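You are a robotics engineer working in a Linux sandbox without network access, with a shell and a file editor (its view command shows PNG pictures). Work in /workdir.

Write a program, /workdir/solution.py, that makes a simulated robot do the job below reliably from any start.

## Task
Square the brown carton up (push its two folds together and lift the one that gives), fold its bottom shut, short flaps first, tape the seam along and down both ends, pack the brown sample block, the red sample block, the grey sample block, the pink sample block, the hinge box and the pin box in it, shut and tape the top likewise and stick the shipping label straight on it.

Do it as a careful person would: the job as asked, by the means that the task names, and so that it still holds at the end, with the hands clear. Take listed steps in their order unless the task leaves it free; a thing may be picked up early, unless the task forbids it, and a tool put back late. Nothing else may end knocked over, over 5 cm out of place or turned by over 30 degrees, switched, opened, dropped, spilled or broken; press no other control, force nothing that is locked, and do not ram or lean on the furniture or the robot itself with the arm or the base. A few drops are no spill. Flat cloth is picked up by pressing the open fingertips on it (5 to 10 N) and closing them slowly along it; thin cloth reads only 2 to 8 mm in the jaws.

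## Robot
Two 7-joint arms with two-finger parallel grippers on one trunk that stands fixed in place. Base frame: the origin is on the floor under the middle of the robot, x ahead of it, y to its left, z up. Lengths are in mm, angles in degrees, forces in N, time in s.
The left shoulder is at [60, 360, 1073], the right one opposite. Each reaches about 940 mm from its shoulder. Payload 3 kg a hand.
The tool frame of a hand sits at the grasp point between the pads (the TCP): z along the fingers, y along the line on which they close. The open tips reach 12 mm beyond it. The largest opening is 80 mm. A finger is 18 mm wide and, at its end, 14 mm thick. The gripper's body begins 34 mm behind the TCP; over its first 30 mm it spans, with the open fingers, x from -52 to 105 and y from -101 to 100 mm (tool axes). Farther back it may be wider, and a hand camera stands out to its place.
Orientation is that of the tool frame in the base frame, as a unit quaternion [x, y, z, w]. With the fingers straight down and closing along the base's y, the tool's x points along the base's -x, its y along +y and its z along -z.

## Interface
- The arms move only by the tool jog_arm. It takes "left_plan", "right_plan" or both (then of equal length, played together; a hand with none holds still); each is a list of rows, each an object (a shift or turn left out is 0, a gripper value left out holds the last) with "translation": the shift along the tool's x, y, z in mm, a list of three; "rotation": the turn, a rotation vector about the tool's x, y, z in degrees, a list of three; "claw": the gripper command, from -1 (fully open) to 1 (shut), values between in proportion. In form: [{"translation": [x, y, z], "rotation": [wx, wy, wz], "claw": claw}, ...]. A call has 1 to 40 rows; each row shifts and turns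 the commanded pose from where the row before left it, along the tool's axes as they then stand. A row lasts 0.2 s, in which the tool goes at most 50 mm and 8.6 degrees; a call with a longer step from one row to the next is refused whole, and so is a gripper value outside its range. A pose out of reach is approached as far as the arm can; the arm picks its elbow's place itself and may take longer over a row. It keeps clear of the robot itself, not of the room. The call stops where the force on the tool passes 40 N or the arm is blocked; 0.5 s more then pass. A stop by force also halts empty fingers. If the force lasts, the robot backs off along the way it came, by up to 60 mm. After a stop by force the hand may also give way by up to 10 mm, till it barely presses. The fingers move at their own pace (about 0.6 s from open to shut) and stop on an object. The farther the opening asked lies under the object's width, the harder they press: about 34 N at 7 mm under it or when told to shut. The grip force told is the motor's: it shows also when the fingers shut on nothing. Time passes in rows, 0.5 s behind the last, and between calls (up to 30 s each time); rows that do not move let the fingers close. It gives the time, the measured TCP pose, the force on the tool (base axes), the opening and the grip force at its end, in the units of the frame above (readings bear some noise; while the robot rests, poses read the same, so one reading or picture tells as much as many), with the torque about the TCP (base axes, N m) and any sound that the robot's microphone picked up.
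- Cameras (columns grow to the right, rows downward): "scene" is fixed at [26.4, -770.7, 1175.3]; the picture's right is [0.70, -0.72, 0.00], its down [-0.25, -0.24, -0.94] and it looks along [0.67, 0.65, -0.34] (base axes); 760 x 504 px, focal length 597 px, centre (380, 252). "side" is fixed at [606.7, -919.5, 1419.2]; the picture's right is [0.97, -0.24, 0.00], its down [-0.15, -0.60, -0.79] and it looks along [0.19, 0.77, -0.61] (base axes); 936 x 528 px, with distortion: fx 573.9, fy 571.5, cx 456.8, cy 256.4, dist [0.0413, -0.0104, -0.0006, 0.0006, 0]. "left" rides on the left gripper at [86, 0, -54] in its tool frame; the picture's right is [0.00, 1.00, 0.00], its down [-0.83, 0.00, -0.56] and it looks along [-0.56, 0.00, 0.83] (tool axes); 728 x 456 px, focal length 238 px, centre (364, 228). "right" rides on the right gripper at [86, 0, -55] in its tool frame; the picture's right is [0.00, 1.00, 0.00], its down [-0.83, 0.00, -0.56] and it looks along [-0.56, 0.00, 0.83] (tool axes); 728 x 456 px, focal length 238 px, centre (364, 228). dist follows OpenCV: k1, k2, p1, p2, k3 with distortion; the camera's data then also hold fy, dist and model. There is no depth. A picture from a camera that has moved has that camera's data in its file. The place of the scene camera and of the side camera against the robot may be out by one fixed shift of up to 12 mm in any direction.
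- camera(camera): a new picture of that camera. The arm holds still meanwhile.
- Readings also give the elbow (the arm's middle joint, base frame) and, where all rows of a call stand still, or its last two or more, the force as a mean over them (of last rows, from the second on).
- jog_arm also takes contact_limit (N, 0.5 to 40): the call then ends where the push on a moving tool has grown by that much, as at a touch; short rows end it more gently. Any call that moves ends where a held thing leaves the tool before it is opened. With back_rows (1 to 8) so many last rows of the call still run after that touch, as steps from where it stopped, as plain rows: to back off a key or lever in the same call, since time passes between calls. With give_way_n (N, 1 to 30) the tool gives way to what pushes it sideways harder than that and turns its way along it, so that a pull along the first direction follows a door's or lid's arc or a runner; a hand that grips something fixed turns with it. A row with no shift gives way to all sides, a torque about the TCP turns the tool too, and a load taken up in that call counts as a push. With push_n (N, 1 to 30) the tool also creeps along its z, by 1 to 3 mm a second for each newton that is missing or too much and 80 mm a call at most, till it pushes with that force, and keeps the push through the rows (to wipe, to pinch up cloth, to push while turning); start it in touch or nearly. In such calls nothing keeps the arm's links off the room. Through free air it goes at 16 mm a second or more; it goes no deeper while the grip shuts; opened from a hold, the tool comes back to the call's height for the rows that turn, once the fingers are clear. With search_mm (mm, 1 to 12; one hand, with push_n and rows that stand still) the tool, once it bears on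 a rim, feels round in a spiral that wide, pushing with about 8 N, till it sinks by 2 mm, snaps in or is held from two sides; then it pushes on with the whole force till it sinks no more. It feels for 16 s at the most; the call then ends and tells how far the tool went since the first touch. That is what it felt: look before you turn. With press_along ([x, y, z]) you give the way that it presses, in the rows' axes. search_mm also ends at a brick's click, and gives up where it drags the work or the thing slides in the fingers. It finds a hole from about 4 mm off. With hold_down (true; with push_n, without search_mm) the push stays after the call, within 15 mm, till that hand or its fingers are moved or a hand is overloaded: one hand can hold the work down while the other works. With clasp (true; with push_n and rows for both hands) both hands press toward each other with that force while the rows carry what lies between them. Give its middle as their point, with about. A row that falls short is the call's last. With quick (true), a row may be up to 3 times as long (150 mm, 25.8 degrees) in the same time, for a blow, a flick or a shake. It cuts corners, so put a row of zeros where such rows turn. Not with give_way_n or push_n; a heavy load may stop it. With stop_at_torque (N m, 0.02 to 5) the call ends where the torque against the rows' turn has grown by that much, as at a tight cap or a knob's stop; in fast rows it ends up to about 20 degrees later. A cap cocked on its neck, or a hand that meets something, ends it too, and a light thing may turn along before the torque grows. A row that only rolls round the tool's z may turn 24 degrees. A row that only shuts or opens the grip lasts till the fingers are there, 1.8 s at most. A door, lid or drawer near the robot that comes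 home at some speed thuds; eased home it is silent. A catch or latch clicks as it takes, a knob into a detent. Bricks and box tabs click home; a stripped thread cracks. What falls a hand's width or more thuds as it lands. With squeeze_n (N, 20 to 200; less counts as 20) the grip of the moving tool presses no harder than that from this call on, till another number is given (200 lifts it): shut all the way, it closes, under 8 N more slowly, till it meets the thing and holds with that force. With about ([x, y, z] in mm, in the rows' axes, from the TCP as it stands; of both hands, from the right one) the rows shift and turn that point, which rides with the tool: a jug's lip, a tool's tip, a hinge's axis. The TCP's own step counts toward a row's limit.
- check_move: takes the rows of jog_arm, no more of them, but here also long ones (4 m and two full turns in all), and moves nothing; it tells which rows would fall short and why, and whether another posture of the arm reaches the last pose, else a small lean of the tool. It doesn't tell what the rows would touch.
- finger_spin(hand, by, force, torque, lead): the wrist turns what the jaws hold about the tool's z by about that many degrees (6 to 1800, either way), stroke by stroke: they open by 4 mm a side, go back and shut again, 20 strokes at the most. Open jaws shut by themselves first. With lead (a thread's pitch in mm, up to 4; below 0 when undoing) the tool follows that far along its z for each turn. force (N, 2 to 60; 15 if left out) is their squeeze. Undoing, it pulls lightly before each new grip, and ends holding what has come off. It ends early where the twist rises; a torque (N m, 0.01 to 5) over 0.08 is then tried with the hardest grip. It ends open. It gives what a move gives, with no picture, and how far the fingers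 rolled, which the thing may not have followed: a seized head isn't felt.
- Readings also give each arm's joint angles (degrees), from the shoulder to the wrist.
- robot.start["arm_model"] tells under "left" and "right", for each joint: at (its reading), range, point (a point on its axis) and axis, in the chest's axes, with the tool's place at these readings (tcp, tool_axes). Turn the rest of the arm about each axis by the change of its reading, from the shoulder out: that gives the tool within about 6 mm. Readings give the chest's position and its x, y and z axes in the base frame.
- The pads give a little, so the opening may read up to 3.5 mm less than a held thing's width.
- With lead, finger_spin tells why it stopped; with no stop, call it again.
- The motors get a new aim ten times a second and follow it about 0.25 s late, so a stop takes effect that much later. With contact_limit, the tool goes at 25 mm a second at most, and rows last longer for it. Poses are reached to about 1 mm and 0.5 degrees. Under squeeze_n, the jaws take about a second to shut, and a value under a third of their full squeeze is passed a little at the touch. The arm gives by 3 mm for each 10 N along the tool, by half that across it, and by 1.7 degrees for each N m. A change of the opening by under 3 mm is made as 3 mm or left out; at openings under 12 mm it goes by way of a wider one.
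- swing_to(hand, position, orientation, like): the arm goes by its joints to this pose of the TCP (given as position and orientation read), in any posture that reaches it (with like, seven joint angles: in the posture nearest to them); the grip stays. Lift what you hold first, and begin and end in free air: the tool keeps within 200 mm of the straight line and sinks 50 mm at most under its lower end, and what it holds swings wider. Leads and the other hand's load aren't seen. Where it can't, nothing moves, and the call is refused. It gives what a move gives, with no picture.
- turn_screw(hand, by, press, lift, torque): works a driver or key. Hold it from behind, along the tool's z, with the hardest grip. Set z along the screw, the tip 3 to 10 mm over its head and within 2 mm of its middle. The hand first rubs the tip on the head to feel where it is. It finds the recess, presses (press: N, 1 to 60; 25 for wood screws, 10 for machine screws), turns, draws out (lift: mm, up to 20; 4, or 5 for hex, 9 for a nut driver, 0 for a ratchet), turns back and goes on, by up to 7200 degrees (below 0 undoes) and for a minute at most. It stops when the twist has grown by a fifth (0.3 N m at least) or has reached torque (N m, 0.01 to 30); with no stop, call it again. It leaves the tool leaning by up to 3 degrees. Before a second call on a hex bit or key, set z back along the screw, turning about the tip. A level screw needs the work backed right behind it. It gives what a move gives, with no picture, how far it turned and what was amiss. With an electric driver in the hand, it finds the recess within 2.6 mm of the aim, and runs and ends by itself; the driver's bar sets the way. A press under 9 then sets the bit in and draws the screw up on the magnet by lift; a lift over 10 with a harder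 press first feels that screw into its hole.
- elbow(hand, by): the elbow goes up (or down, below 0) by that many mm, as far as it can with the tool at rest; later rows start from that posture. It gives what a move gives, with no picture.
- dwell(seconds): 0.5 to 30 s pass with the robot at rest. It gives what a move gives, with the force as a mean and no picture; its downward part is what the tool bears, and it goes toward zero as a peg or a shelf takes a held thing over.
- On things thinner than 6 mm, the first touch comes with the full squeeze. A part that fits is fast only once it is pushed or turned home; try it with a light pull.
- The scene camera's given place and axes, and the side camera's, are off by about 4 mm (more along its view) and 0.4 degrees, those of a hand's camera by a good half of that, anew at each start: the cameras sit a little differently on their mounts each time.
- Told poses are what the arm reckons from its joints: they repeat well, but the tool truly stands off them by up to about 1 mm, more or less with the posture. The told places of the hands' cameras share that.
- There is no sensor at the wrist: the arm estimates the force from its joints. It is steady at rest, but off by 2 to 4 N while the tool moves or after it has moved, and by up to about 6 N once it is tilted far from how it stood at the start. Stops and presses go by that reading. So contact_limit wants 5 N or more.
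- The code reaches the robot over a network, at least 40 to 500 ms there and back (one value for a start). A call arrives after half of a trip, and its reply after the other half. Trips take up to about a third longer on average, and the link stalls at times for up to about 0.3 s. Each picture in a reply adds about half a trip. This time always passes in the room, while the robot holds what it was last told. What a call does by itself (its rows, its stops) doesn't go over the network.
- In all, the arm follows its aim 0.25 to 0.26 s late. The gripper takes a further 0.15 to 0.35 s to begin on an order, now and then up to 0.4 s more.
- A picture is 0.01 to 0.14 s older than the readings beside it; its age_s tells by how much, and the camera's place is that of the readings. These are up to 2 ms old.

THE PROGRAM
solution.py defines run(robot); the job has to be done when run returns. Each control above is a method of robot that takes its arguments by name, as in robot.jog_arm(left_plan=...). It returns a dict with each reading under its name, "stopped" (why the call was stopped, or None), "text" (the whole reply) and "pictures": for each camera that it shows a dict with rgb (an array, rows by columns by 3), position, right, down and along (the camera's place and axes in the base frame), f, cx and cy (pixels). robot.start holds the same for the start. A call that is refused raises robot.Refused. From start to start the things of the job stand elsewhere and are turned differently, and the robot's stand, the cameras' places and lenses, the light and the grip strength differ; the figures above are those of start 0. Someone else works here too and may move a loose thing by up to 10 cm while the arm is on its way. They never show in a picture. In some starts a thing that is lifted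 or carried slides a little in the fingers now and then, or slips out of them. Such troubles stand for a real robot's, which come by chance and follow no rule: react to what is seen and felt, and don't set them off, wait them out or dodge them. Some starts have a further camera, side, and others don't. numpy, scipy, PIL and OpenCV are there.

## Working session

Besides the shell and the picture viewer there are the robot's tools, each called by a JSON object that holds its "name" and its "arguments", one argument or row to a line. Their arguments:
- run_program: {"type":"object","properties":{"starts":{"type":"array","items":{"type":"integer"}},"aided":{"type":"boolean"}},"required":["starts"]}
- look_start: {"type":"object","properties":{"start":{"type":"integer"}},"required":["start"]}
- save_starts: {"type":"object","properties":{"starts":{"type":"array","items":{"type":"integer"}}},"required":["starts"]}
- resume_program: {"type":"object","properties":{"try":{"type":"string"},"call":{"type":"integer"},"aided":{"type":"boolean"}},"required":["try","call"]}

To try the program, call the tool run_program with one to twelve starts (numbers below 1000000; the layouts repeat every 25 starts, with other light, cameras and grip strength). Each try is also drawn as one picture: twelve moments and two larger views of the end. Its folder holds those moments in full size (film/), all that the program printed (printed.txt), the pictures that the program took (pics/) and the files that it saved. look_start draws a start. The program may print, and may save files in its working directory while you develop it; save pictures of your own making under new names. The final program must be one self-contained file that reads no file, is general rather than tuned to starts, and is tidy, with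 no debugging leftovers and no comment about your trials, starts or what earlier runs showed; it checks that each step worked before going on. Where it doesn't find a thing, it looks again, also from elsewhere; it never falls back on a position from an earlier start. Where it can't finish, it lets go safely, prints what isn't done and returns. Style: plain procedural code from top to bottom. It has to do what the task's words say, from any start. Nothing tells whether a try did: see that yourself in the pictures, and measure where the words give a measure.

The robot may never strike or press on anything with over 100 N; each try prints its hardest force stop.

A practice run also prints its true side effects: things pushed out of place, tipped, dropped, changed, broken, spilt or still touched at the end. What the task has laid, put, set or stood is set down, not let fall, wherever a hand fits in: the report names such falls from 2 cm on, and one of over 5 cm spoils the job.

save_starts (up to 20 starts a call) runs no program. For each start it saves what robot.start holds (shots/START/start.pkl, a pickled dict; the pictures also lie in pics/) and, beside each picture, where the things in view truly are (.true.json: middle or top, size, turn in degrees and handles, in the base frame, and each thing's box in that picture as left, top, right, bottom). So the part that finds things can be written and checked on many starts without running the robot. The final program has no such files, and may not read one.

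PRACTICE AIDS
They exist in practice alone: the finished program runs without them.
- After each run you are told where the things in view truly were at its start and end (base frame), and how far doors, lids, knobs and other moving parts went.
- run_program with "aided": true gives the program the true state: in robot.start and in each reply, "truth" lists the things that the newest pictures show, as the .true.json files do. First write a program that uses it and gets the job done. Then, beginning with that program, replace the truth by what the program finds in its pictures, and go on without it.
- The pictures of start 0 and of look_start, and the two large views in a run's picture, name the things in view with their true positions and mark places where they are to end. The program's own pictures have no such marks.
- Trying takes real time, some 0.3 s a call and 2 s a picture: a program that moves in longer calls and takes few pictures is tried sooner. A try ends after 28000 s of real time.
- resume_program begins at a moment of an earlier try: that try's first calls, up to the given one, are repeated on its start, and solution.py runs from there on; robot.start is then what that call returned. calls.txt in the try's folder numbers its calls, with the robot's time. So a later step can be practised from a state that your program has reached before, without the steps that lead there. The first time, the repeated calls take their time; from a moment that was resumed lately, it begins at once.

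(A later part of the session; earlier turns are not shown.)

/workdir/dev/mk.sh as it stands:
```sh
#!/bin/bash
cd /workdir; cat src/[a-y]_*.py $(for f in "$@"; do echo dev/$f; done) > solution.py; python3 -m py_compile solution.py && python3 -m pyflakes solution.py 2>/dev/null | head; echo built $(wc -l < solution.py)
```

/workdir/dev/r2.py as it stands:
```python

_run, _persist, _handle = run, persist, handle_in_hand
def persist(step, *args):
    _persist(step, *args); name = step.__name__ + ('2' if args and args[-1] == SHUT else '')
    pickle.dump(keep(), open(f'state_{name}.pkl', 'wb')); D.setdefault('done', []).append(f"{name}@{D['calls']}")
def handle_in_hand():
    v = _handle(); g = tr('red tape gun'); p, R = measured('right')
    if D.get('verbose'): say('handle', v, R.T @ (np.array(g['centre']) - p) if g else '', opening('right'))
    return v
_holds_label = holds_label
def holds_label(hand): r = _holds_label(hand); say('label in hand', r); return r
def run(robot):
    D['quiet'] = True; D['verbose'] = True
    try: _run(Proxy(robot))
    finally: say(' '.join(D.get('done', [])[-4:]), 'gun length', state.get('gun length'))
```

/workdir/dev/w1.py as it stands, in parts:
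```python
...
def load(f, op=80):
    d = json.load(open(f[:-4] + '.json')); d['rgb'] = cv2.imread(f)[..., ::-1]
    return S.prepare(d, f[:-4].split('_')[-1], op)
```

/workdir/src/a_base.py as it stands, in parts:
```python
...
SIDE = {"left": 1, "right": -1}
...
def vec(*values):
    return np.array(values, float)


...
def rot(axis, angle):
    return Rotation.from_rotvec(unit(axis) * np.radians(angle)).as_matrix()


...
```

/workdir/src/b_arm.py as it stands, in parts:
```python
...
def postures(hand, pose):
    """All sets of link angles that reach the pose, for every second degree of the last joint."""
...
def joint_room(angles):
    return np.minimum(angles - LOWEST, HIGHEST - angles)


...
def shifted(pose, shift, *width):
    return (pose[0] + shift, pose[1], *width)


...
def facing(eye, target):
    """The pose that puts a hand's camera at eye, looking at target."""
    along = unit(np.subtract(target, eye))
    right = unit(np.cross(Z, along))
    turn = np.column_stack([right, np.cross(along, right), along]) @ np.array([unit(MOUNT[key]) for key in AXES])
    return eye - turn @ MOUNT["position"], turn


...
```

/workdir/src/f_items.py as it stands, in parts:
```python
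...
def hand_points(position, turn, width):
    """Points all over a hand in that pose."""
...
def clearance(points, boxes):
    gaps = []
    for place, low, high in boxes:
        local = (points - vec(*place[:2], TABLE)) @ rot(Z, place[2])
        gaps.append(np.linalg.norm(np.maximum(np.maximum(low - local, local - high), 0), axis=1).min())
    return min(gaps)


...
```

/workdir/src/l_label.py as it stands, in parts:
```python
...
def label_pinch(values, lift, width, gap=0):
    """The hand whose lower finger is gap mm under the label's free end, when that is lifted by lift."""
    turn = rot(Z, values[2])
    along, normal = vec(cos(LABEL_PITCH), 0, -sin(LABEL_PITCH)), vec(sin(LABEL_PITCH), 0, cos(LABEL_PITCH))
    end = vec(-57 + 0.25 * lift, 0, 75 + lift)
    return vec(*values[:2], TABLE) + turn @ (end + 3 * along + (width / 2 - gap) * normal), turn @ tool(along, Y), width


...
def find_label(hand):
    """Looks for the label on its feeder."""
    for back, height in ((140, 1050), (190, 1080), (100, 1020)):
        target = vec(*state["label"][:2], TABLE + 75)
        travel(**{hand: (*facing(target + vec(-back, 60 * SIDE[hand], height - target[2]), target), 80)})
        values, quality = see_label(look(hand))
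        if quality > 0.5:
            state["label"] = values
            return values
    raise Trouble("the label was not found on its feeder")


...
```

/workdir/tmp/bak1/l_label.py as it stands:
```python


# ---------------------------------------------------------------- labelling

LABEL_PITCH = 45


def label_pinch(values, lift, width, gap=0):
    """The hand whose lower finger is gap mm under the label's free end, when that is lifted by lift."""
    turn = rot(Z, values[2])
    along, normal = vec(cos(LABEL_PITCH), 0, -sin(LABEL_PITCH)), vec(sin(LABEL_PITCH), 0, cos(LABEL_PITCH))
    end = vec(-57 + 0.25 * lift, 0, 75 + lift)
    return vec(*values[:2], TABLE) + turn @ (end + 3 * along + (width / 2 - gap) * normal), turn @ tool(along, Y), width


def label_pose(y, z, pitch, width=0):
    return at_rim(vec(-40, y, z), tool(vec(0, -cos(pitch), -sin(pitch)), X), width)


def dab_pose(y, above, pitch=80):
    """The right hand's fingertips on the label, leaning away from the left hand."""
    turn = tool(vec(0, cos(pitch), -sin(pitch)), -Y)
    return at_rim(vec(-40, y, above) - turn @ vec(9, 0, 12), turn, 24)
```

```bash
cd /workdir && cat dev/mock.py dev/stubs.py dev/mont.py dev/w1.py; ls runs | tail -30
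```

```text
"""dry run: python3 dev/mock.py [start]  - kinematic mock, perception stubs return their guess"""
import sys, os, pickle, numpy as np, importlib.util
from scipy.spatial.transform import Rotation
os.chdir('/workdir/tmp')
spec = importlib.util.spec_from_file_location('sol', '/workdir/solution.py'); S = importlib.util.module_from_spec(spec); spec.loader.exec_module(S)
N = int(sys.argv[1]) if len(sys.argv) > 1 else 5
start = pickle.load(open(f'/workdir/shots/{N}/start.pkl', 'rb'))
sv = {k: pickle.load(open(f'/workdir/runs/037_start{N}/{k}.pkl', 'rb')) for k in 'abcdef'}
import traceback
class Mock:
    class Refused(Exception): pass
    def __init__(s):
        s.start = start; s.t = 0; s.pose = {h: (np.array(start[h + '_position'], float), Rotation.from_quat(start[h + '_orientation']).as_matrix()) for h in S.HANDS}
        s.q = {h: S.link_angles(h, start[h + '_joint angles']) for h in S.HANDS}; s.o = {h: 80 for h in S.HANDS}; s.n = {h: 0 for h in S.HANDS}; s.warned = set()
    def reply(s, stopped=None):
        r = dict(clock=round(s.t, 1), stopped=stopped, text='heard: rip snap', pictures={})
        for h in S.HANDS:
            k = -S.SIDE[h]
            r.update({h + '_position': s.pose[h][0].tolist(), h + '_orientation': Rotation.from_matrix(s.pose[h][1]).as_quat().tolist(), h + '_ft_force': [0, 0, 0], h + '_ft_torque': [0, 0, 0], h + '_opening': s.o[h], h + '_grip_force': 0, h + '_elbow': [200, 360 * S.SIDE[h], 1350],
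                      h + '_joint angles': ((s.q[h] - S.vec(0, 0, 0, 0, 0, 180, 45 * k)) * S.vec(k, 1, k, -1, k, -1, k)).tolist()})
        return r
    def warn(s, what):
        who = [(f.name, f.lineno) for f in traceback.extract_stack() if f.filename.endswith('solution.py') and f.name not in ('move', 'move_both', 'f', 'travel', 'grip', 'look', 'rise')][-1]
        if (who, what[:12]) not in s.warned: s.warned.add((who, what[:12])); print('   WARN', who, what)
    def jog_arm(s, left_plan=None, right_plan=None, **o):
        assert not (left_plan and right_plan) or len(left_plan) == len(right_plan)
        for h, plan in (('left', left_plan), ('right', right_plan)):
            for row in plan or []:
                t, w = np.array(row['translation']), np.array(row['rotation'])
                assert np.linalg.norm(t) <= 50 and np.linalg.norm(w) <= 8.6, (t, w)
                p, R = s.pose[h]; s.pose[h] = (p + R @ t, R @ Rotation.from_rotvec(np.radians(w)).as_matrix())
                if 'claw' in row: s.o[h] = max(40 * (1 - row['claw']), getattr(S, 'MOCK_WIDTH', lambda h, p: 0)(h, s.pose[h][0]))
                f = S.postures(h, s.pose[h])
                if not len(f): s.warn(f'{h} unreachable {s.pose[h][0].round()}'); continue
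                d = ((f - s.q[h]) ** 2).sum(1) + 0.3 * (np.maximum(0, 15 - S.joint_room(f)) ** 2).sum(1); q = f[d.argmin()]
                if (np.abs(q - s.q[h]).max() if abs(q[1]) > 12 else max(abs((q - s.q[h])[[0, 2]].sum()), np.abs(q - s.q[h])[3:].max())) > 28: s.warn(f'{h} jump {s.q[h].round()} -> {q.round()} at {s.pose[h][0].round()}')
                elif S.joint_room(q).min() < 3: s.warn(f'{h} limit {q.round()} at {s.pose[h][0].round()}')
                s.q[h] = q
        s.t += 0.2 * len(left_plan or right_plan) + 0.7
        if o.get('contact_limit') and any(f.name == 'bring_gun' and 'gun_sits_well() or' in f.line for f in traceback.extract_stack()):
            for h, plan in (('left', left_plan), ('right', right_plan)):
                if plan: d = np.array(plan[-1]['translation']); s.pose[h] = (s.pose[h][0] - 12 * s.pose[h][1] @ d / max(np.linalg.norm(d), 1e-6), s.pose[h][1])
            return s.reply('as much as was asked')
        return s.reply()
    def dwell(s, seconds): s.t += seconds; return s.reply()
    def camera(s, camera):
        if camera not in S.HANDS: return dict(stopped=None, text='', pictures={})
        k = {'left': 'ace', 'right': 'bdf'}[camera][min(s.n[camera], 2)]; s.n[camera] += 1
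        d = sv[k]; return dict(stopped=None, text='', pictures={camera: d['pictures'][camera] if 'pictures' in d else d['pic'] if 'pic' in d else d}, truth=[])
exec(open('/workdir/dev/stubs.py').read())
S.run(Mock())
_survey = S.survey
def survey():
    _survey()
    S.see_gun = lambda pic: (S.state['gun'], 1)
    S.see_flat_carton = lambda pic: ((S.vec(*S.SQUARING_PLACE[:2], 3) if flat.pop() else S.state['carton']), 1)
    S._see_carton = lambda pics, guess, upper, lower, lying=False: (S.vec(*guess[:4], *upper), 1)
    S.see_item = lambda pic, name, area: (S.state['items'][name].copy(), 1)
    S.see_label = lambda pic: (S.state['label'], 1)
    S.dump = lambda *a: None
    S._handle = lambda: S.vec(0, 0)
flat = [1] * 20 + [0]
S.survey = survey
S.STEPS = ((S.STEPS[0][0], survey),) + S.STEPS[1:]
def MOCK_WIDTH(h, p):
    names = [f.name for f in traceback.extract_stack()]
    f = sys._getframe()
    while f and f.f_code.co_name != 'bring_item': f = f.f_back
    if f: return S.ITEMS[f.f_locals['name']][1][0 if f.f_locals['turn'] % 180 else 1]
    return 22 if 'take_gun' in names else 0
S.MOCK_WIDTH = MOCK_WIDTH
S.peek = lambda *a: None
S.probe = lambda *a: None
import sys, cv2, numpy as np
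# usage: mont.py out cols scale file[:x0,y0,x1,y1] ...
out, cols, sc = sys.argv[1], int(sys.argv[2]), float(sys.argv[3])
ims = []
for a in sys.argv[4:]:
    f, *c = a.split(':')
    im = cv2.imread(f)
    if c:
        x0, y0, x1, y1 = map(int, c[0].split(',')); im = im[y0:y1, x0:x1]
    im = cv2.resize(im, None, fx=sc, fy=sc, interpolation=cv2.INTER_CUBIC if sc > 1 else cv2.INTER_AREA)
    cv2.putText(im, f.split('/')[-1][:-4], (4, 14), 0, 0.5, (0, 255, 255), 1)
    ims.append(im)
H = max(i.shape[0] for i in ims); W = max(i.shape[1] for i in ims)
ims = [cv2.copyMakeBorder(i, 0, H - i.shape[0], 0, W - i.shape[1], 0) for i in ims]
while len(ims) % cols: ims.append(np.zeros_like(ims[0]))
cv2.imwrite(out, np.vstack([np.hstack(ims[i:i + cols]) for i in range(0, len(ims), cols)]))
import sys, json, glob, importlib.util, numpy as np, cv2
spec = importlib.util.spec_from_file_location('sol', '/workdir/solution.py'); S = importlib.util.module_from_spec(spec); spec.loader.exec_module(S)
def load(f, op=80):
    d = json.load(open(f[:-4] + '.json')); d['rgb'] = cv2.imread(f)[..., ::-1]
    return S.prepare(d, f[:-4].split('_')[-1], op)
040_start5
041_start13
041_start5
042_start10
042_start5
043_start5
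044_start5
045_start5
046_start13
046_start2
046_start5
047_start5
048_start5
049_start10
049_start13
049_start2
050_start5
051_start5
052_start5
053_start5
054_start5
055_start5
056_start5
057_start5
058_start13
058_start5
058_start7
059_start5
060_start5
061_start5
```

```bash
cd /workdir && bash dev/mk.sh && cat > dev/t12.py <<'E'
exec(open('/workdir/dev/w1.py').read())
np.set_printoptions(precision=0, suppress=True, linewidth=200)
L = np.load('/workdir/tmp/labels.npy'); print(L.shape)
def room(h, p): 
    f = S.postures(h, p); return S.joint_room(f).min(1).max(initial=-1) if len(f) else -1
for i, v in enumerate(L):
    start = S.label_pinch(v, 0, 40, 8); back = S.rot(S.Z, v[2]) @ -S.X
    out = []
    for h in S.HANDS:
        t = S.vec(*v[:2], 815)
        looks = [room(h, S.facing(t + S.vec(-b, 60 * S.SIDE[h], z - 815), t)) for b, z in ((140, 1050), (190, 1020), (220, 1000), (240, 1050))]
        out.append(f"{h[0]} pinch{room(h, start):.0f} pre{room(h, S.shifted(start, 20 * back + 150 * S.Z)):.0f} up{room(h, S.shifted(S.label_pinch(v, 30, 0), 50 * back + 150 * S.Z)):.0f} looks{np.array(looks)}")
    cl = S.clearance(S.hand_points(*start) + 20 * back, [(S.TAPING_PLACE, *S.SHUT_BOUNDS)])
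    print(i, v, *out, f'clear{cl:.0f}')
E
python3 dev/t12.py; cat dev/x1.py; cat runs/061_start5/printed.txt
```

```text
built 1493
(25, 3)
0 [865.  25.   0.] l pinch39 pre57 up61 looks[-1. 60. 67. 72.] r pinch24 pre24 up26 looks[-1. 55. 63. 68.] clear110
1 [ 891. -122.   26.] l pinch-1 pre-1 up-1 looks[-1. -1. 45. 48.] r pinch39 pre52 up54 looks[-1. 62. 69. 74.] clear0
2 [865.  25.   0.] l pinch39 pre57 up61 looks[-1. 60. 67. 72.] r pinch24 pre24 up26 looks[-1. 55. 63. 68.] clear110
3 [855.   0. -10.] l pinch38 pre55 up59 looks[-1. 60. 67. 71.] r pinch32 pre26 up28 looks[-1. 60. 67. 71.] clear112
4 [865.  25.   0.] l pinch39 pre57 up61 looks[-1. 60. 67. 72.] r pinch24 pre24 up26 looks[-1. 55. 63. 68.] clear110
5 [907.  81. -21.] l pinch34 pre49 up52 looks[-1. 55. 64. 68.] r pinch-1 pre-1 up-1 looks[-1. -1. 48. 52.] clear233
6 [869.  68.  -9.] l pinch39 pre52 up56 looks[-1. 62. 69. 74.] r pinch20 pre20 up24 looks[-1. 48. 58. 62.] clear177
7 [865. -25.   0.] l pinch34 pre54 up60 looks[-1. 55. 63. 68.] r pinch28 pre31 up34 looks[-1. 60. 67. 72.] clear65
8 [895. -65. -19.] l pinch23 pre47 up51 looks[-1. 29. 53. 57.] r pinch30 pre26 up28 looks[-1. 57. 65. 70.] clear98
9 [879.  -8. -17.] l pinch34 pre50 up54 looks[-1. 53. 62. 67.] r pinch29 pre26 up28 looks[-1. 55. 63. 68.] clear133
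10 [844. 101. -10.] l pinch43 pre52 up56 looks[54. 69. 69. 70.] r pinch22 pre22 up26 looks[-1. 49. 59. 63.] clear203
11 [880. -65. -22.] l pinch28 pre48 up52 looks[-1. 44. 56. 60.] r pinch34 pre30 up32 looks[-1. 60. 67. 72.] clear98
12 [861. -14. -16.] l pinch36 pre52 up54 looks[-1. 57. 65. 69.] r pinch34 pre28 up32 looks[-1. 60. 67. 72.] clear117
13 [913.  89. -19.] l pinch33 pre48 up51 looks[-1. 54. 63. 68.] r pinch-1 pre-1 up-1 looks[-1. -1. 45. 47.] clear238
14 [865.  25.   0.] l pinch39 pre57 up61 looks[-1. 60. 67. 72.] r pinch24 pre24 up26 looks[-1. 55. 63. 68.] clear110
15 [891.  45.  30.] l pinch24 pre44 up49 looks[-1. 56. 64. 69.] r pinch28 pre48 up51 looks[-1. 44. 56. 61.] clear75
16 [865. 125.   0.] l pinch43 pre55 up54 looks[48. 67. 70. 73.] r pinch-1 pre10 up16 looks[-1. -1. 51. 55.] clear206
17 [898. 123.   7.] l pinch39 pre58 up61 looks[-1. 60. 68. 73.] r pinch-1 pre12 up18 looks[-1. -1. 43. 43.] clear187
18 [885.  75.  34.] l pinch28 pre47 up52 looks[-1. 60. 67. 72.] r pinch25 pre47 up52 looks[-1. 35. 54. 58.] clear92
19 [865.  25.   0.] l pinch39 pre57 up61 looks[-1. 60. 67. 72.] r pinch24 pre24 up26 looks[-1. 55. 63. 68.] clear110
20 [865.  75.   0.] l pinch42 pre58 up60 looks[34. 64. 70. 75.] r pinch18 pre16 up18 looks[-1. 48. 58. 62.] clear157
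21 [865.  75.   0.] l pinch42 pre58 up60 looks[34. 64. 70. 75.] r pinch18 pre16 up18 looks[-1. 48. 58. 62.] clear157
22 [865.  25.   0.] l pinch39 pre57 up61 looks[-1. 60. 67. 72.] r pinch24 pre24 up26 looks[-1. 55. 63. 68.] clear110
23 [806.  10.   0.] l pinch47 pre62 up65 looks[54. 69. 70. 71.] r pinch40 pre30 up30 looks[51. 67. 71. 73.] clear84
24 [865.  75.   0.] l pinch42 pre58 up60 looks[34. 64. 70. 75.] r pinch18 pre16 up18 looks[-1. 48. 58. 62.] clear157

def lab(tag):
    state['robot'].camera(camera='right'); r = state['robot'].camera(camera='side'); t = tr('shipping label'); n = state['now']; o, R = state['rim']
    say(tag, R.T @ (np.array(t.get('centre')) - o), t.get('yaw'), t.get('tilt'), t.get('foot_top_z'), 'tcp', R.T @ (measured('left')[0] - o), R.T @ n['left_ft_force'], n['right_ft_force'], box_in_rim(), state['heard'].split()); state['heard'] = ''
def steps():
    set_rim(state['v'], OPEN)
    v = state['label']; back = rot(Z, v[2]) @ -X
    start = label_pinch(v, 0, 40, 8)
    travel(left=shifted(start, 40 * back + 130 * Z, 40), right=dab_pose(-130, 70, 60))
    move(left=shifted(start, 40 * back + 25 * Z)); settle('left')
    move(left=start, speed=40)
    move(left=[label_pinch(v, b, w) for b, w in ((0, 40), (10, 36), (20, 26), (27, 12), (30, 0))], speed=20); grip('left', 0)
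    hold = aim('left')
    move(left=[shifted(hold, 15 * back + 50 * Z), shifted(hold, 60 * back + 220 * Z)], speed=80)
    travel(left=label_pose(5, 125, 45)); settle(*HANDS); lab('above')
    move(left=[label_pose(*s) for s in ((5, 90, 45), (12, 80, 45), (28, 58, 45), (38, 38, 47), (42, 28, 48))], speed=40)
    move(right=[dab_pose(-70, 20, 60), dab_pose(-42, 8, 60)], speed=60)
    move(right=dab_pose(-42, -4, 60), speed=20); lab('pinned')
    checkpoint('laid')
    move(left=label_pose(42, 32, 48, 12))
    for y in (48, 54, 60, 68, 80):
        move(left=label_pose(y, 32, 48, 12), speed=15); lab(f'back{y}')
    move(left=label_pose(200, 140, 48, 12), speed=80); lab('gone')
    for y in range(-50, 51, 14):
        move(right=[shifted(aim('right'), 10 * Z), dab_pose(y, 7), dab_pose(y, -4)], speed=30); lab(f'dab{y}')
    move(right=dab_pose(-100, 90)); lab('end')
def run(robot): resumed(robot, steps, '053_start5/state_taped.pkl')
[11 309s] above [-39.  -23.7  85. ] -132.0 55 [969.0, 1060.0] tcp [-40.2   5.4 125.5] [-1.1  0.2  0.4] [1.6, 2.1, -1.2] [1.1 2.7 1.5] []
[16 318s] pinned [-39.2  -3.8  16. ] -131.0 7 [928.0, 962.0] tcp [-39.7  41.6  28. ] [-0.6 -2.2 -0.3] [-1.2, 1.7, 11.8] [1.2 5.5 1.5] []
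[16 318s] == laid
[20 320s] back48 [-39.  -1.  15.] -131.0 16 [928.0, 959.0] tcp [-40.6  46.9  32. ] [-1.8 -1.4  0.5] [1.8, 1.7, 9.4] [0.5 4.9 1.5] []
[23 322s] back54 [-38.9   0.4  12. ] -131.0 13 [928.0, 953.0] tcp [-40.1  53.8  31.8] [-1.4 -0.3  0.6] [2.3, 1.7, 8.4] [0.5 4.9 1.5] []
[26 323s] back60 [-38.9   0.4  10. ] -131.0 10 [928.0, 949.0] tcp [-39.9  59.   32. ] [-1.8 -2.   0.8] [1.7, 1.7, 9.4] [0.5 4.9 1.5] []
[29 324s] back68 [-38.8   1.8   1. ] -131.0 4 [928.0, 932.0] tcp [-40.3  67.3  31.8] [-0.7 -0.6  0.1] [1.8, 1.9, 9.4] [0.5 4.9 1.5] []
[32 326s] back80 [-38.8   1.8   1. ] -131.0 4 [928.0, 932.0] tcp [-40.2  79.6  31.8] [-1.7 -0.5 -0.2] [1.6, 1.5, 9.3] [0.5 4.9 1.5] []
[35 330s] gone [-38.8   1.8   1. ] -131.0 4 [928.0, 932.0] tcp [-40.2 199.6 140.1] [-1.  -3.1 -1.3] [1.3, 1.6, 9.5] [0.5 4.9 1.5] []
[38 332s] dab-50 [-38.1   2.5   0. ] -131.0 0 [928.0, 929.0] tcp [-40.1 199.3 139.8] [-1.9 -2.6 -1.2] [-2.5, 0.5, 9.0] [1.9 4.8 1.5] []
[41 334s] dab-36 [-38.1   2.5   0. ] -131.0 0 [928.0, 929.0] tcp [-40.2 199.2 139.8] [-2.2 -2.9 -1.8] [-2.2, 3.0, 9.0] [1.9 4.8 1.5] []
[44 337s] dab-22 [-37.4   1.8   0. ] -131.0 0 [928.0, 929.0] tcp [-40.1 199.4 139.9] [-1.5 -2.2 -1.1] [-2.8, 2.2, 12.6] [2.6 5.5 1.5] []
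[47 339s] dab-8 [-36.7   2.4   0. ] -131.0 0 [928.0, 929.0] tcp [-40.2 199.3 139.9] [-1.5 -2.4 -1. ] [-1.6, 0.2, 10.9] [2.6 5.5 1.5] []
[50 341s] dab6 [-36.7   2.4   0. ] -131.0 0 [928.0, 929.0] tcp [-40.2 199.2 139.8] [-1.4 -2.7 -1. ] [-3.0, 1.0, 10.6] [2.6 5.5 1.5] []
[53 344s] dab20 [-36.7   2.4   0. ] -131.0 0 [928.0, 929.0] tcp [-40.2 199.2 139.9] [-1.4 -2.3 -0.9] [-2.1, 1.4, 10.7] [2.6 5.5 1.5] []
[56 347s] dab34 [-36.7   2.4   0. ] -131.0 0 [928.0, 929.0] tcp [-40.2 199.2 139.9] [-1.6 -1.7 -1.5] [1.3, -0.8, 11.7] [2.6 5.5 1.5] []
[59 349s] dab48 [-36.7   2.4   0. ] -131.0 0 [928.0, 929.0] tcp [-40.1 199.4 140. ] [-1.5 -2.2 -2.2] [-2.5, 0.9, 12.7] [3.3 4.7 1.5] []
[62 351s] end [-36.7   1.    0. ] -131.0 0 [928.0, 929.0] tcp [-40.1 199.1 139.8] [-0.6 -2.2 -1.6] [0.3, 1.7, 0.0] [3.2 3.3 1.5] []
```

```bash
cd /workdir && python3 - <<'E'
import re
p='src/l_label.py'; s=open(p).read()
s=s.replace("((140, 1050), (190, 1080), (100, 1020))","((205, 1010), (245, 1050), (225, 980))")
open(p,'w').write(s)
E
bash dev/mk.sh dbg.py r2.py && python3 dev/mock.py 13 2>&1 | grep -v "open_carton\|'roll'\|tape_seam\|put_gun\|tumble\|find_carton" | cut -c1-220 | tail -30; python3 dev/mock.py 1 2>&1 | grep -v "open_carton\|'roll'\|tape_seam\|put_gun\|tumble\|find_carton" | cut -c1-220 | tail -30
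```

```text
built 1576
[14 12s] handle [0. 0.]  22
[15 14s] handle [0. 0.]  22
   WARN ('fold_short_flaps', 1080) left limit [ -10.   42.  -56.  -79.   35.  102. -162.] at [ 518. -173. 1054.]
   WARN ('fold_short_flaps', 1081) left limit [ -11.   42.  -55.  -80.   34.  105. -162.] at [ 518. -173. 1037.]
   WARN ('fold_short_flaps', 1082) left limit [ -13.   44.  -51.  -80.   35.  108. -162.] at [ 524. -178. 1004.]
[94 185s] handle [0. 0.]  22
[95 187s] handle [0. 0.]  22
[99 203s] handle [0. 0.]  22
   WARN ('carry_by_flaps', 1041) right limit [  59.   98. -112. -111.   83.   52.  -42.] at [ 578. -388.  990.]
[324 609s] handle [0. 0.]  22
[325 611s] handle [0. 0.]  22
[329 624s] handle [0. 0.]  22
[369 723s] label in hand 0.24251321
The carton is packed, taped and labelled.
/workdir/solution.py:1375: RuntimeWarning: Mean of empty slice.
  return pic["light"][spot].mean()
numpy/_core/_methods.py:144: RuntimeWarning: invalid value encountered in divide
  ret = ret.dtype.type(ret / rcount)
   WARN ('fold_short_flaps', 1080) left limit [ -10.   42.  -56.  -79.   35.  102. -162.] at [ 518. -173. 1054.]
   WARN ('fold_short_flaps', 1081) left limit [ -11.   42.  -55.  -80.   34.  105. -162.] at [ 518. -173. 1037.]
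   WARN ('fold_short_flaps', 1082) left limit [ -13.   44.  -51.  -80.   35.  108. -162.] at [ 524. -178. 1004.]
[159 289s] handle [0. 0.]  22
[160 291s] handle [0. 0.]  22
[164 306s] handle [0. 0.]  22
   WARN ('carry_by_flaps', 1041) right limit [  73.   97. -110. -115.   85.   67.    0.] at [ 601. -316.  991.]
[371 682s] handle [0. 0.]  22
[372 684s] handle [0. 0.]  22
[376 697s] handle [0. 0.]  22
   WARN ('take_label', 1384) right limit [-20.  52.  39. -89. -62. 171. 162.] at [ 834. -151.  948.]
[426 809s] label in hand nan
   WARN ('press_label', 1412) right limit [-60.  96.  97. -99. -85.  83. -40.] at [ 686. -330.  890.]
The carton is packed, taped and labelled.
```

{"name": "run_program", "arguments": {
  "starts": [5,13,1],
  "aided": true
}}

```text
start 5: the program ran to its end; ended at 559 s after 275 calls; force stops 0; side effects: sp hinges is still touched; picture: runs/062_start5/film.png
truly, at the start (base frame, mm): brown carton middle [737.0, -156.0, 742.0], turned -99.0 degrees; sample block middle [624.0, 94.0, 751.0], turned -86.0 degrees; brown carton inside top [693.0, -149.0, 828.0], turned -99.0 degrees; sample block middle [572.0, 218.0, 751.0], turned 78.0 degrees; sample block middle [877.0, 221.0, 751.0], turned -134.0 degrees; sample block middle [748.0, 270.0, 751.0], turned 76.0 degrees; hinge box middle [737.0, 92.0, 756.0], turned 106.0 degrees; pin box middle [665.0, 251.0, 756.0], turned -68.0 degrees; shipping label middle [907.0, 81.0, 815.0], turned -111.0 degrees; brown carton back bottom flap middle [618.0, -310.0, 752.0], turned to 0.0 degrees (shut 90.0, open 0.0); brown carton front bottom flap middle [644.0, -142.0, 742.0], turned to 0.0 degrees (shut 90.0, open 0.0); brown carton left bottom flap middle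 [653.0, -108.0, 749.0], turned to 0.0 degrees (shut 90.0, open 0.0); brown carton back wall middle [711.0, -324.0, 752.0], turned to 178.0 degrees (shut 90.0, open 0.0); brown carton right bottom flap middle [617.0, -345.0, 745.0], turned to -0.0 degrees (shut 90.0, open 0.0); brown carton left wall middle [742.0, -121.0, 749.0], turned to 2.0 degrees (shut 90.0, open 0.0); brown carton right wall middle [706.0, -359.0, 745.0], turned to 2.0 degrees (shut 90.0, open 0.0)
truly, at the end (base frame, mm): brown carton middle [695.0, -174.0, 792.0], turned -90.0 degrees; sample block middle [648.0, -177.0, 755.0], turned -1.0 degrees; brown carton inside top [608.0, -173.0, 748.0], turned -90.0 degrees; sample block middle [564.0, -176.0, 755.0], turned 180.0 degrees; sample block middle [650.0, -177.0, 777.0], turned 180.0 degrees; sample block middle [565.0, -176.0, 777.0], turned 0.0 degrees; hinge box middle [646.0, -175.0, 1037.0], turned 180.0 degrees; pin box middle [665.0, 251.0, 756.0], turned -68.0 degrees; shipping label middle [907.0, 81.0, 815.0], turned -111.0 degrees; brown carton front top flap middle [695.0, -174.0, 886.0], turned to -0.1 degrees (shut 90.0, open 0.0); brown carton back top flap middle [521.0, -180.0, 886.0], turned to 0.6 degrees (shut 90.0, open 0.0); brown carton left top flap middle [608.0, -55.0, 882.0], turned to -0.2 degrees (shut 90.0, open 0.0); brown carton right top flap middle [608.0, -298.0, 882.0], turned to 0.4 degrees (shut 90.0, open 0.0); brown carton back wall middle [521.0, -180.0, 792.0], turned to 92.2 degrees (shut 90.0, open 0.0); brown carton left wall middle [608.0, -55.0, 792.0], turned to 87.8 degrees (shut 90.0, open 0.0); brown carton right wall middle [607.0, -299.0, 792.0], turned to 87.8 degrees (shut 90.0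, open 0.0)
truly, parts that move: brown carton back bottom flap turns from 90 (shut) to 0 (open) degrees: 0 at the start, -2.6 to 90.3 on the way, 90.2 at the end; brown carton front bottom flap turns from 90 (shut) to 0 (open) degrees: 0 at the start, 0 to 90.3 on the way, 90.2 at the end; brown carton left bottom flap turns from 90 (shut) to 0 (open) degrees: 0 at the start, 0 to 172 on the way, 90 at the end; brown carton back wall turns from 90 (shut) to 0 (open) degrees: 178 at the start, 85.8 to 178 on the way, 92.2 at the end; brown carton right bottom flap turns from 90 (shut) to 0 (open) degrees: -0 at the start, -0 to 172 on the way, 90 at the end; brown carton left wall turns from 90 (shut) to 0 (open) degrees: 2 at the start, 2 to 94.2 on the way, 87.8 at the end; brown carton right wall turns from 90 (shut) to 0 (open) degrees: 2 at the start, 2 to 94.2 on the way, 87.8 at the end; brown carton right top flap turns from 90 (shut) to 0 (open) degrees: -0 at the start, -0 to 0.4 on the way, 0.4 at the end
[15 17s] handle [-1.3 -2.9] [-32.   16.7   2.3] 22.0
[17 20s] handle [-0.5 -2.6] [-31.8  17.4   2.7] 22.0
[97 200s] handle [-1.7 -2.7] [-31.4  16.9   1.7] 22.0
[99 202s] handle [-1.5 -2.6] [-30.6  17.6   2.6] 22.0
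[103 214s] handle [-1.2 -4.7] [-30.9  17.7   1. ] 22.0
pack_items: the carton has been moved
Stopped, because left hand out of reach, approached as far as the arm can: row 4 (row 4: the arm is stretched; short by 10.0 mm and 0.0 degrees). Not done: pack it, carry it to the taping place, fold the top's short flaps, fold the top's long flaps, tape the top, stick the label on.
[275 558s] fold_short_flaps@77 fold_long_flaps@84 tape_seam@134 turn_carton_over@160 gun length 171.74889168262575

start 13: the program ran to its end; ended at 603 s after 289 calls; force stops 0; side effects: sp hinges is still touched; picture: runs/062_start13/film.png
truly, at the start (base frame, mm): brown carton middle [740.0, -123.0, 742.0], turned -90.0 degrees; sample block middle [619.0, 150.0, 751.0], turned -170.0 degrees; brown carton inside top [695.0, -123.0, 828.0], turned -90.0 degrees; sample block middle [591.0, 262.0, 751.0], turned 110.0 degrees; sample block middle [785.0, 60.0, 751.0], turned 94.0 degrees; sample block middle [670.0, 77.0, 751.0], turned -177.0 degrees; hinge box middle [667.0, 296.0, 756.0], turned 96.0 degrees; pin box middle [731.0, 179.0, 756.0], turned -153.0 degrees; shipping label middle [913.0, 89.0, 815.0], turned -109.0 degrees; brown carton back bottom flap middle [646.0, -293.0, 752.0], turned to 0.0 degrees (shut 90.0, open 0.0); brown carton right bottom flap middle [650.0, -328.0, 745.0], turned to -0.0 degrees (shut 90.0, open 0.0); brown carton back wall middle [740.0, -293.0, 752.0], turned to 178.0 degrees (shut 90.0, open 0.0); brown carton front bottom flap middle [646.0, -123.0, 742.0], turned to 0.0 degrees (shut 90.0, open 0.0); brown carton left bottom flap middle [650.0, -88.0, 749.0], turned to 0.0 degrees (shut 90.0, open 0.0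); brown carton right wall middle [740.0, -328.0, 745.0], turned to 2.0 degrees (shut 90.0, open 0.0); brown carton left wall middle [740.0, -88.0, 749.0], turned to 2.0 degrees (shut 90.0, open 0.0)
truly, at the end (base frame, mm): brown carton middle [695.0, -173.0, 792.0], turned -90.0 degrees; sample block middle [650.0, -175.0, 755.0], turned 179.0 degrees; brown carton inside top [609.0, -173.0, 748.0], turned -90.0 degrees; sample block middle [566.0, -174.0, 755.0], turned 0.0 degrees; sample block middle [652.0, -174.0, 777.0], turned 179.0 degrees; sample block middle [567.0, -174.0, 777.0], turned 0.0 degrees; hinge box middle [649.0, -175.0, 1034.0], turned 179.0 degrees; pin box middle [731.0, 179.0, 756.0], turned -153.0 degrees; shipping label middle [913.0, 89.0, 815.0], turned -109.0 degrees; brown carton front top flap middle [696.0, -173.0, 886.0], turned to -0.2 degrees (shut 90.0, open 0.0); brown carton back top flap middle [523.0, -179.0, 886.0], turned to 1.1 degrees (shut 90.0, open 0.0); brown carton left top flap middle [609.0, -54.0, 882.0], turned to -0.2 degrees (shut 90.0, open 0.0); brown carton right top flap middle [608.0, -298.0, 882.0], turned to 0.4 degrees (shut 90.0, open 0.0); brown carton back wall middle [522.0, -179.0, 792.0], turned to 92.2 degrees (shut 90.0, open 0.0); brown carton left wall middle [609.0, -54.0, 792.0], turned to 87.8 degrees (shut 90.0, open 0.0); brown carton right wall middle [608.0, -298.0, 792.0], turned to 87.8 degrees (shut 90.0, open 0.0)
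truly, parts that move: brown carton back bottom flap turns from 90 (shut) to 0 (open) degrees: 0 at the start, -2.6 to 90.3 on the way, 90.3 at the end; brown carton right bottom flap turns from 90 (shut) to 0 (open) degrees: -0 at the start, -0.4 to 172 on the way, 90 at the end; brown carton back wall turns from 90 (shut) to 0 (open) degrees: 178 at the start, 85.1 to 178 on the way, 92.2 at the end; brown carton front bottom flap turns from 90 (shut) to 0 (open) degrees: 0 at the start, 0 to 90.3 on the way, 90.2 at the end; brown carton left bottom flap turns from 90 (shut) to 0 (open) degrees: 0 at the start, -0.6 to 172 on the way, 90 at the end; brown carton right wall turns from 90 (shut) to 0 (open) degrees: 2 at the start, 2 to 94.9 on the way, 87.8 at the end; brown carton left wall turns from 90 (shut) to 0 (open) degrees: 2 at the start, 2 to 94.9 on the way, 87.8 at the end; brown carton right top flap turns from 90 (shut) to 0 (open) degrees: -0 at the start, -0 to 0.4 on the way, 0.4 at the end
[15 19s] handle [-1.6 -3.4] [-30.   17.6   2.9] 22.0
[17 21s] handle [-2.  -3.6] [-30.5  18.1   2.9] 22.0
[103 221s] handle [-4.5 -4.4] [-31.2  17.1   0.9] 22.0
[105 223s] handle [-3.9 -4.8] [-31.4  16.8   0.9] 22.0
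[109 238s] handle [-2.5 -5.1] [-32.   17.4   0.5] 22.0
pack_items: the carton has been moved
Stopped, because left hand out of reach, approached as far as the arm can: row 4 (row 4: the arm is stretched; short by 16.0 mm and 0.0 degrees). Not done: pack it, carry it to the taping place, fold the top's short flaps, fold the top's long flaps, tape the top, stick the label on.
[289 603s] fold_short_flaps@83 fold_long_flaps@90 tape_seam@139 turn_carton_over@165 gun length 172.14889168262562

start 1: the program crashed; ended at 429 s after 209 calls; force stops 1, the hardest at 45 N; side effects: sp gun is still touched; picture: runs/062_start1/film.png
truly, at the start (base frame, mm): brown carton middle [727.0, -328.0, 742.0], turned -88.0 degrees; sample block middle [571.0, -135.0, 751.0], turned -106.0 degrees; brown carton inside top [682.0, -329.0, 828.0], turned -88.0 degrees; sample block middle [770.0, -91.0, 751.0], turned -147.0 degrees; sample block middle [658.0, -111.0, 751.0], turned -88.0 degrees; sample block middle [627.0, 151.0, 751.0], turned -64.0 degrees; hinge box middle [778.0, 61.0, 756.0], turned -68.0 degrees; pin box middle [634.0, -6.0, 756.0], turned -92.0 degrees; shipping label middle [891.0, -122.0, 815.0], turned -64.0 degrees; brown carton left bottom flap middle [635.0, -296.0, 749.0], turned to 0.0 degrees (shut 90.0, open 0.0); brown carton front bottom flap middle [633.0, -331.0, 742.0], turned to 0.0 degrees (shut 90.0, open 0.0); brown carton back bottom flap middle [639.0, -501.0, 752.0], turned to 0.0 degrees (shut 90.0, open 0.0); brown carton left wall middle [725.0, -292.0, 749.0], turned to 2.0 degrees (shut 90.0, open 0.0); brown carton right bottom flap middle [644.0, -536.0, 745.0], turned to -0.0 degrees (shut 90.0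, open 0.0)
truly, at the end (base frame, mm): brown carton middle [632.0, -361.0, 876.0], turned -26.0 degrees; sample block middle [730.0, 166.0, 751.0], turned 90.0 degrees; brown carton inside top [670.0, -283.0, 921.0], turned -26.0 degrees; sample block middle [655.0, 255.0, 751.0], turned 0.0 degrees; sample block middle [820.0, 180.0, 751.0], turned 90.0 degrees; sample block middle [627.0, 151.0, 751.0], turned -64.0 degrees; hinge box middle [778.0, 61.0, 756.0], turned -68.0 degrees; pin box middle [640.0, 31.0, 756.0], turned 90.0 degrees; shipping label middle [891.0, -122.0, 815.0], turned -64.0 degrees; red tape gun middle [475.0, -172.0, 987.0], turned -33.0 degrees; brown carton back bottom flap middle [695.0, -247.0, 927.0], turned to 90.3 degrees (shut 90.0, open 0.0); brown carton left bottom flap middle [602.0, -252.0, 923.0], turned to 90.4 degrees (shut 90.0, open 0.0); brown carton left wall middle [564.0, -231.0, 876.0], turned to 87.8 degrees (shut 90.0, open 0.0); brown carton front bottom flap middle [651.0, -323.0, 927.0], turned to 90.3 degrees (shut 90.0, open 0.0); brown carton back wall middle [714.0, -208.0, 876.0], turned to 92.2 degrees (shut 90.0, open 0.0); brown carton left top flap middle [564.0, -231.0, 787.0], turned to -0.3 degrees (shut 90.0, open 0.0)
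truly, parts that move: brown carton left bottom flap turns from 90 (shut) to 0 (open) degrees: 0 at the start, -0.3 to 172 on the way, 90.4 at the end; brown carton front bottom flap turns from 90 (shut) to 0 (open) degrees: 0 at the start, 0 to 90.3 on the way, 90.3 at the end; brown carton back bottom flap turns from 90 (shut) to 0 (open) degrees: 0 at the start, -2.7 to 90.3 on the way, 90.3 at the end; brown carton left wall turns from 90 (shut) to 0 (open) degrees: 2 at the start, 2 to 95.2 on the way, 87.8 at the end; brown carton right bottom flap turns from 90 (shut) to 0 (open) degrees: -0 at the start, -0.5 to 172 on the way, 91.6 at the end; brown carton back wall turns from 90 (shut) to 0 (open) degrees: 178 at the start, 84.8 to 178 on the way, 92.2 at the end; brown carton right wall turns from 90 (shut) to 0 (open) degrees: 2 at the start, 2 to 95.2 on the way, 87.7 at the end; brown carton back top flap turns from 90 (shut) to 0 (open) degrees: 0 at the start, 0 to 1.2 on the way, 1.2 at the end
tape_seam: stopped in row 3 (left hand): the force on the tool passed its limit at 45 N (the readings are from after the stop); the commanded pose is now the measured one
[182 357s] handle [ 1.3 -1.1] [-30.6  17.8   1.1] 21.9
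[184 359s] handle [ 0.6 -1.6] [-30.5  17.5   1.4] 21.9
[189 373s] handle [-0.8 -2.5] [-31.2  17.8   0.8] 21.9
tape_seam: the tape did not catch on the second end wall
[209 429s] stand_carton@129 square_carton@140 fold_short_flaps@147 fold_long_flaps@154 gun length 171.64889168262562
Traceback (most recent call last):
  File "solution.py", line 1454, in persist
    return step(*args)
  File "solution.py", line 1219, in tape_seam
    roll_tape()
    ~~~~~~~~~^^
  File "solution.py", line 1207, in roll_tape
    raise Trouble("the tape did not catch on the second end wall")
<run_path>.Trouble: the tape did not catch on the second end wall

During handling of the above exception, another exception occurred:

Traceback (most recent call last):
  File "solution.py", line 1575, in run
    try: _run(Proxy(robot))
         ~~~~^^^^^^^^^^^^^^
  File "solution.py", line 1489, in run
    persist(*step)
    ~~~~~~~^^^^^^^
  File "solution.py", line 1565, in persist
    _persist(step, *args); name = step.__name__ + ('2' if args and args[-1] == SHUT else '')
    ~~~~~~~~^^^^^^^^^^^^^
  File "solution.py", line 1457, in persist
    back_off()
    ~~~~~~~~^^
  File "solution.py", line 1438, in back_off
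    if not state[hand, "load"]:
           ~~~~~^^^^^^^^^^^^^^
ValueError: The truth value of an array with more than one element is ambiguous. Use a.any() or a.all()
```

```bash
cd /workdir && sed -n '150,215p' runs/062_start1/trace.txt | cut -c1-260
```

```text
179 353.0 take_gun [728, -719, 806] F[-1.2, -0.6, -1.4] T[0.2, -0.09, -0.18] o50.0 q[-30, 58, 3, 68, -3, 54, -45]  
180 355.0 take_gun [727, -719, 770] F[-1.5, -0.9, 0.2] T[0.04, -0.25, -0.01] o50.0 q[-30, 62, 3, 66, -3, 52, -45]  
181 356.8 take_gun [727, -719, 770] F[-0.2, -1.8, 0.2] T[0.16, 0.01, 0.01] o21.9 q[-30, 62, 3, 66, -3, 52, -45]  
183 358.7 take_gun [727, -720, 816] F[-1.3, -0.8, -4.6] T[-0.03, 0.02, 0.1] o21.9 q[-30, 57, 3, 68, -3, 55, -44]  
185 360.3 bring_gun [727, -720, 916] F[-1.4, 0.2, -3.5] T[-0.18, -0.04, -0.06] o21.9 q[-30, 48, 3, 69, -3, 63, -45]  
186 368.9 bring_gun [897, -463, 1096] F[-2.8, 0.9, -4.6] T[0.06, -0.18, 0.16] o21.9 q[-30, 57, 24, 53, 67, 67, 91]  
187 370.4 bring_gun [906, -448, 1128] F[-2.1, 1.5, -3.7] T[-0.17, -0.15, 0.09] o21.9 q[-30, 58, 27, 51, 73, 68, 104]  
188 373.1 bring_gun [749, -402, 1146] F[-2.2, 1.6, -4.6] T[0.06, -0.07, 0.3] o21.9 q[-51, 24, 37, 105, 88, 69, 57]  
190 376.6 bring_gun [750, -402, 1113] F[-1.0, 1.8, -2.4] T[0.14, 0.07, 0.27] o21.9 q[-50, 26, 36, 105, 88, 68, 54] stopped in row 14 (right hand): the force on the tool changed by as much as was asked; the 
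191 378.1 bring_gun [589, -236, 944] F[-4.8, 1.5, 13.4] T[-0.03, 0.04, 0.05] o26.9 q[52, 41, -4, 88, -14, 22, 28] | [750, -401, 1133] F[-2.3, 1.1, -4.5] T[0.02, -0.24, 0.36] o21.9 q[-50, 25, 37, 105, 88, 68, 56]  
192 382.7 roll [897, -440, 987] F[-1.6, 1.2, -3.7] T[-0.09, -0.06, 0.35] o21.9 q[-32, 66, 28, 56, 74, 67, 98]  
193 383.8 settle   
194 387.2 roll [884, -435, 1045] F[1.6, -1.6, -5.6] T[-0.53, -0.76, 0.06] o22.3 q[-34, 57, 29, 65, 76, 66, 98]  heard: rip, rip
195 392.8 roll [792, -375, 1118] F[-1.3, 1.0, -4.7] T[-0.03, -0.2, 0.41] o21.9 q[-44, 32, 37, 97, 86, 63, 56]  
196 393.9 settle   
197 397.3 roll [706, -320, 1113] F[-1.5, 1.2, 5.4] T[0.18, 0.13, 0.23] o21.9 q[-49, 16, 41, 118, 98, 66, 48]  heard: rip, rip, rip
198 402.7 roll_tape [650, -206, 954] F[-5.4, 0.2, -2.8] T[-0.24, -0.23, 0.21] o0.0 q[6, 64, 54, 70, -10, 44, -92]  
199 403.8 settle   
200 405.1 roll_tape [651, -205, 944] F[-7.2, -1.0, 10.2] T[-0.15, 0.05, 0.25] o0.0 q[6, 65, 54, 69, -10, 44, -93]  
201 409.0 roll [590, -247, 1110] F[-3.9, 3.0, -2.5] T[0.24, 0.32, 0.3] o21.9 q[-48, -9, 42, 143, 113, 76, 45]  heard: rip, rip
202 417.3 roll [437, -149, 1034] F[-2.2, 1.8, -3.9] T[0.06, 0.06, 0.31] o21.9 q[-38, -34, 56, 171, 142, 86, -16]  
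203 418.4 settle   
204 419.4 roll [442, -151, 1036] F[-1.5, 2.4, -4.3] T[0.03, 0.02, 0.21] o21.9 q[-39, -34, 56, 170, 141, 86, -16]  
205 420.2 roll [444, -153, 1036] F[-4.3, 3.7, -3.3] T[0.17, 0.15, 0.21] o21.9 q[-40, -33, 56, 170, 140, 86, -16]  heard: rip
206 422.6 roll [444, -153, 991] F[-3.3, 3.5, -3.4] T[0.16, 0.36, 0.36] o21.9 q[-50, -20, 64, 168, 138, 87, -28]  
207 423.7 settle   
208 426.1 back_off [655, -204, 953] F[1.5, -2.0, 5.6] T[-0.32, -0.02, -0.01] o29.1 q[6, 64, 54, 69, -9, 44, -92]  
209 428.9 back_off [650, -206, 1073] F[-5.1, -0.8, -4.6] T[-0.48, -0.18, 0.25] o29.9 q[6, 57, 56, 64, -7, 55, -88]  
```

```bash
cd /workdir && python3 - <<'E'
import pickle, glob, numpy as np
np.set_printoptions(precision=1, suppress=True, linewidth=200)
for s in (5, 13, 1):
    for f in sorted(glob.glob(f'runs/062_start{s}/carton*.pkl')):
        d = pickle.load(open(f, 'rb')); c = d['truth'].get('brown carton', {})
        print(s, f[-7:-4], len(d['pics']), d['v'], f"q{d['q']:.2f}", c.get('centre'), c.get('yaw'))
E
tail -8 runs/062_start5/trace.txt | cut -c1-260
```

```text
5 046 2 [ 673.3 -405.9    0.6   42.6   -0.6   -0.3   -3.5    2.2] q0.93 [675.0, -341.0, 742.0] -90.0
5 059 2 [ 635.9 -256.2   -0.6   59.8    0.7   -0.3   -4.     0.6] q0.83 [561.0, -218.0, 876.0] -90.0
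5 070 2 [ 684.6 -264.2   50.6   90.3   -3.3   -0.9   -1.8    2.2] q0.75 [631.0, -334.0, 876.0] -38.0
5 077 2 [ 681.4 -261.6   51.7   89.8   -1.6   -0.8   90.    90. ] q0.79 [627.0, -330.0, 876.0] -38.0
5 084 2 [ 679.6 -262.    50.5   89.1   41.1   35.5   91.1   90. ] q0.76 [625.0, -332.0, 876.0] -38.0
5 091 2 [ 681.7 -266.5   53.2   87.5  123.3  147.9   85.4   88.6] q0.60 [624.0, -333.0, 876.0] -38.0
5 134 2 [ 682.1 -258.9   51.6   89.6   86.6   88.6   90.    90. ] q0.79 [628.0, -328.0, 876.0] -37.0
5 160 2 [ 607.1 -175.9   -0.3   92.3    2.7    1.3   -3.     3.4] q0.76 [695.0, -174.0, 792.0] -90.0
5 164 1 [ 602.3 -172.3    2.3   90.7    0.7    0.9    0.5    0. ] q0.85 [695.0, -174.0, 792.0] -90.0
5 176 1 [ 607.2 -171.9   -0.1   93.1    0.5    1.3   -5.5    0. ] q0.76 [695.0, -174.0, 792.0] -90.0
5 194 1 [ 605.6 -172.1    0.7   92.7    0.3    1.1    5.8    0. ] q0.87 [695.0, -174.0, 792.0] -90.0
5 237 1 [ 602.4 -172.8    1.9   90.6    1.7    0.4   -2.5    0. ] q0.86 [695.0, -174.0, 792.0] -90.0
5 255 1 [ 605.8 -172.2    0.6   92.7    0.4    0.9    5.2    0. ] q0.81 [695.0, -174.0, 792.0] -90.0
5 273 1 [ 593.7 -173.4    6.6   87.8    2.1    0.6   -0.9    0. ] q0.75 [695.0, -174.0, 792.0] -90.0
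13 052 2 [ 674.8 -397.8    0.1   40.8    5.4   -0.2   -1.6    0.3] q0.94 [675.0, -332.0, 742.0] -90.0
13 065 2 [ 639.2 -255.7   -0.3   58.4    0.1   -0.5   -3.4    0.1] q0.85 [564.0, -216.0, 876.0] -90.0
13 076 2 [ 687.8 -264.4   50.6   89.4   -3.2   -0.1   -3.     2.9] q0.78 [632.0, -333.0, 876.0] -39.0
13 083 2 [ 685.4 -263.7   51.6   90.2   -1.4   -0.9   90.   100.6] q0.84 [631.0, -333.0, 876.0] -38.0
13 090 2 [ 682.8 -264.5   51.2   88.9   42.    37.1   90.    90. ] q0.89 [627.0, -333.0, 876.0] -38.0
13 097 2 [ 684.2 -268.3   52.9   86.4  145.6  138.3   87.1   86.2] q0.69 [626.0, -334.0, 876.0] -38.0
13 139 2 [ 683.7 -261.5   50.6   89.2   88.5   88.    90.    90. ] q0.90 [627.0, -328.0, 876.0] -39.0
13 165 2 [ 608.6 -175.3   -0.3   92.2    2.4    1.3    0.3   -3. ] q0.80 [695.0, -173.0, 792.0] -90.0
13 169 1 [ 603.5 -173.5    2.1   90.6    1.6    0.7    2.9    0. ] q0.86 [695.0, -173.0, 792.0] -90.0
13 181 1 [ 608.1 -172.8    0.    92.9    1.2    1.5   -5.3    0. ] q0.78 [695.0, -173.0, 792.0] -90.0
13 199 1 [ 606.9 -173.4    0.7   93.     1.2    1.4    8.     0. ] q0.84 [695.0, -173.0, 792.0] -90.0
13 235 1 [ 601.1 -174.     3.4   90.3    2.4    0.5    1.8    0. ] q0.82 [695.0, -173.0, 792.0] -90.0
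13 253 1 [ 605.9 -173.5    1.2   92.5    1.2    1.3    7.7    0. ] q0.86 [695.0, -173.0, 792.0] -90.0
13 287 1 [ 594.5 -174.9    6.9   87.6    2.4    1.     0.3    0. ] q0.74 [695.0, -173.0, 792.0] -90.0
1 116 2 [ 672.5 -351.6    0.1   41.5   -3.3   -0.4   -5.6    2.6] q0.86 [674.0, -286.0, 742.0] -90.0
1 129 2 [ 639.5 -255.3   -0.    58.1   -0.2    0.1   -3.4   -0.5] q0.80 [564.0, -216.0, 876.0] -90.0
1 140 2 [ 686.5 -262.1   51.3   89.2   -0.1    1.5   -2.5   -0.6] q0.82 [631.0, -330.0, 876.0] -38.0
1 147 2 [ 684.9 -261.7   51.3   89.7    0.1   -1.7   90.    90. ] q0.82 [630.0, -330.0, 876.0] -37.0
1 154 2 [ 683.9 -262.2   50.4   88.5   40.5   36.2   90.    82.9] q0.78 [627.0, -331.0, 876.0] -38.0
1 169 2 [ 666.8 -288.4   56.4   88.5   47.    40.7   90.    90.8] q0.89 [616.0, -362.0, 876.0] -32.0
1 176 2 [ 666.1 -292.    57.6   86.9  150.7  162.4   90.9   85.6] q0.72 [615.0, -364.0, 876.0] -32.0
267 545.9 bring_item [734, 107, 768] F[-1.2, -1.5, -1.1] T[0.15, 0.0, 0.07] o58.6 q[8, 56, 16, 81, -19, 46, -43]  
268 547.5 bring_item [734, 107, 768] F[-0.8, -1.7, -1.1] T[0.11, 0.01, 0.09] o44.5 q[8, 56, 16, 81, -19, 46, -43]  
269 548.7 bring_item [734, 107, 783] F[-2.0, -2.2, -3.6] T[0.37, -0.18, -0.01] o44.5 q[7, 54, 17, 82, -19, 47, -44]  
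270 550.9 bring_item [733, 108, 990] F[-0.1, -1.6, -3.1] T[0.22, 0.0, 0.02] o44.5 q[5, 37, 21, 80, -14, 66, -46]  
271 554.3 bring_item [633, -176, 989] F[-1.3, 0.3, -2.2] T[0.04, -0.03, -0.09] o44.5 q[38, 54, 10, 48, -8, 78, 45]  
272 555.4 settle   
274 557.1 settle   
275 558.5 back_off [632, -175, 1052] F[-0.2, -2.6, -3.9] T[0.23, 0.1, 0.0] o44.5 q[41, 60, 8, 29, -7, 92, 44]  left hand out of reach, approached as far as the arm can: row 4 (row 4: the arm is stretched; short by 10.0 mm and 0.0 degrees)
```

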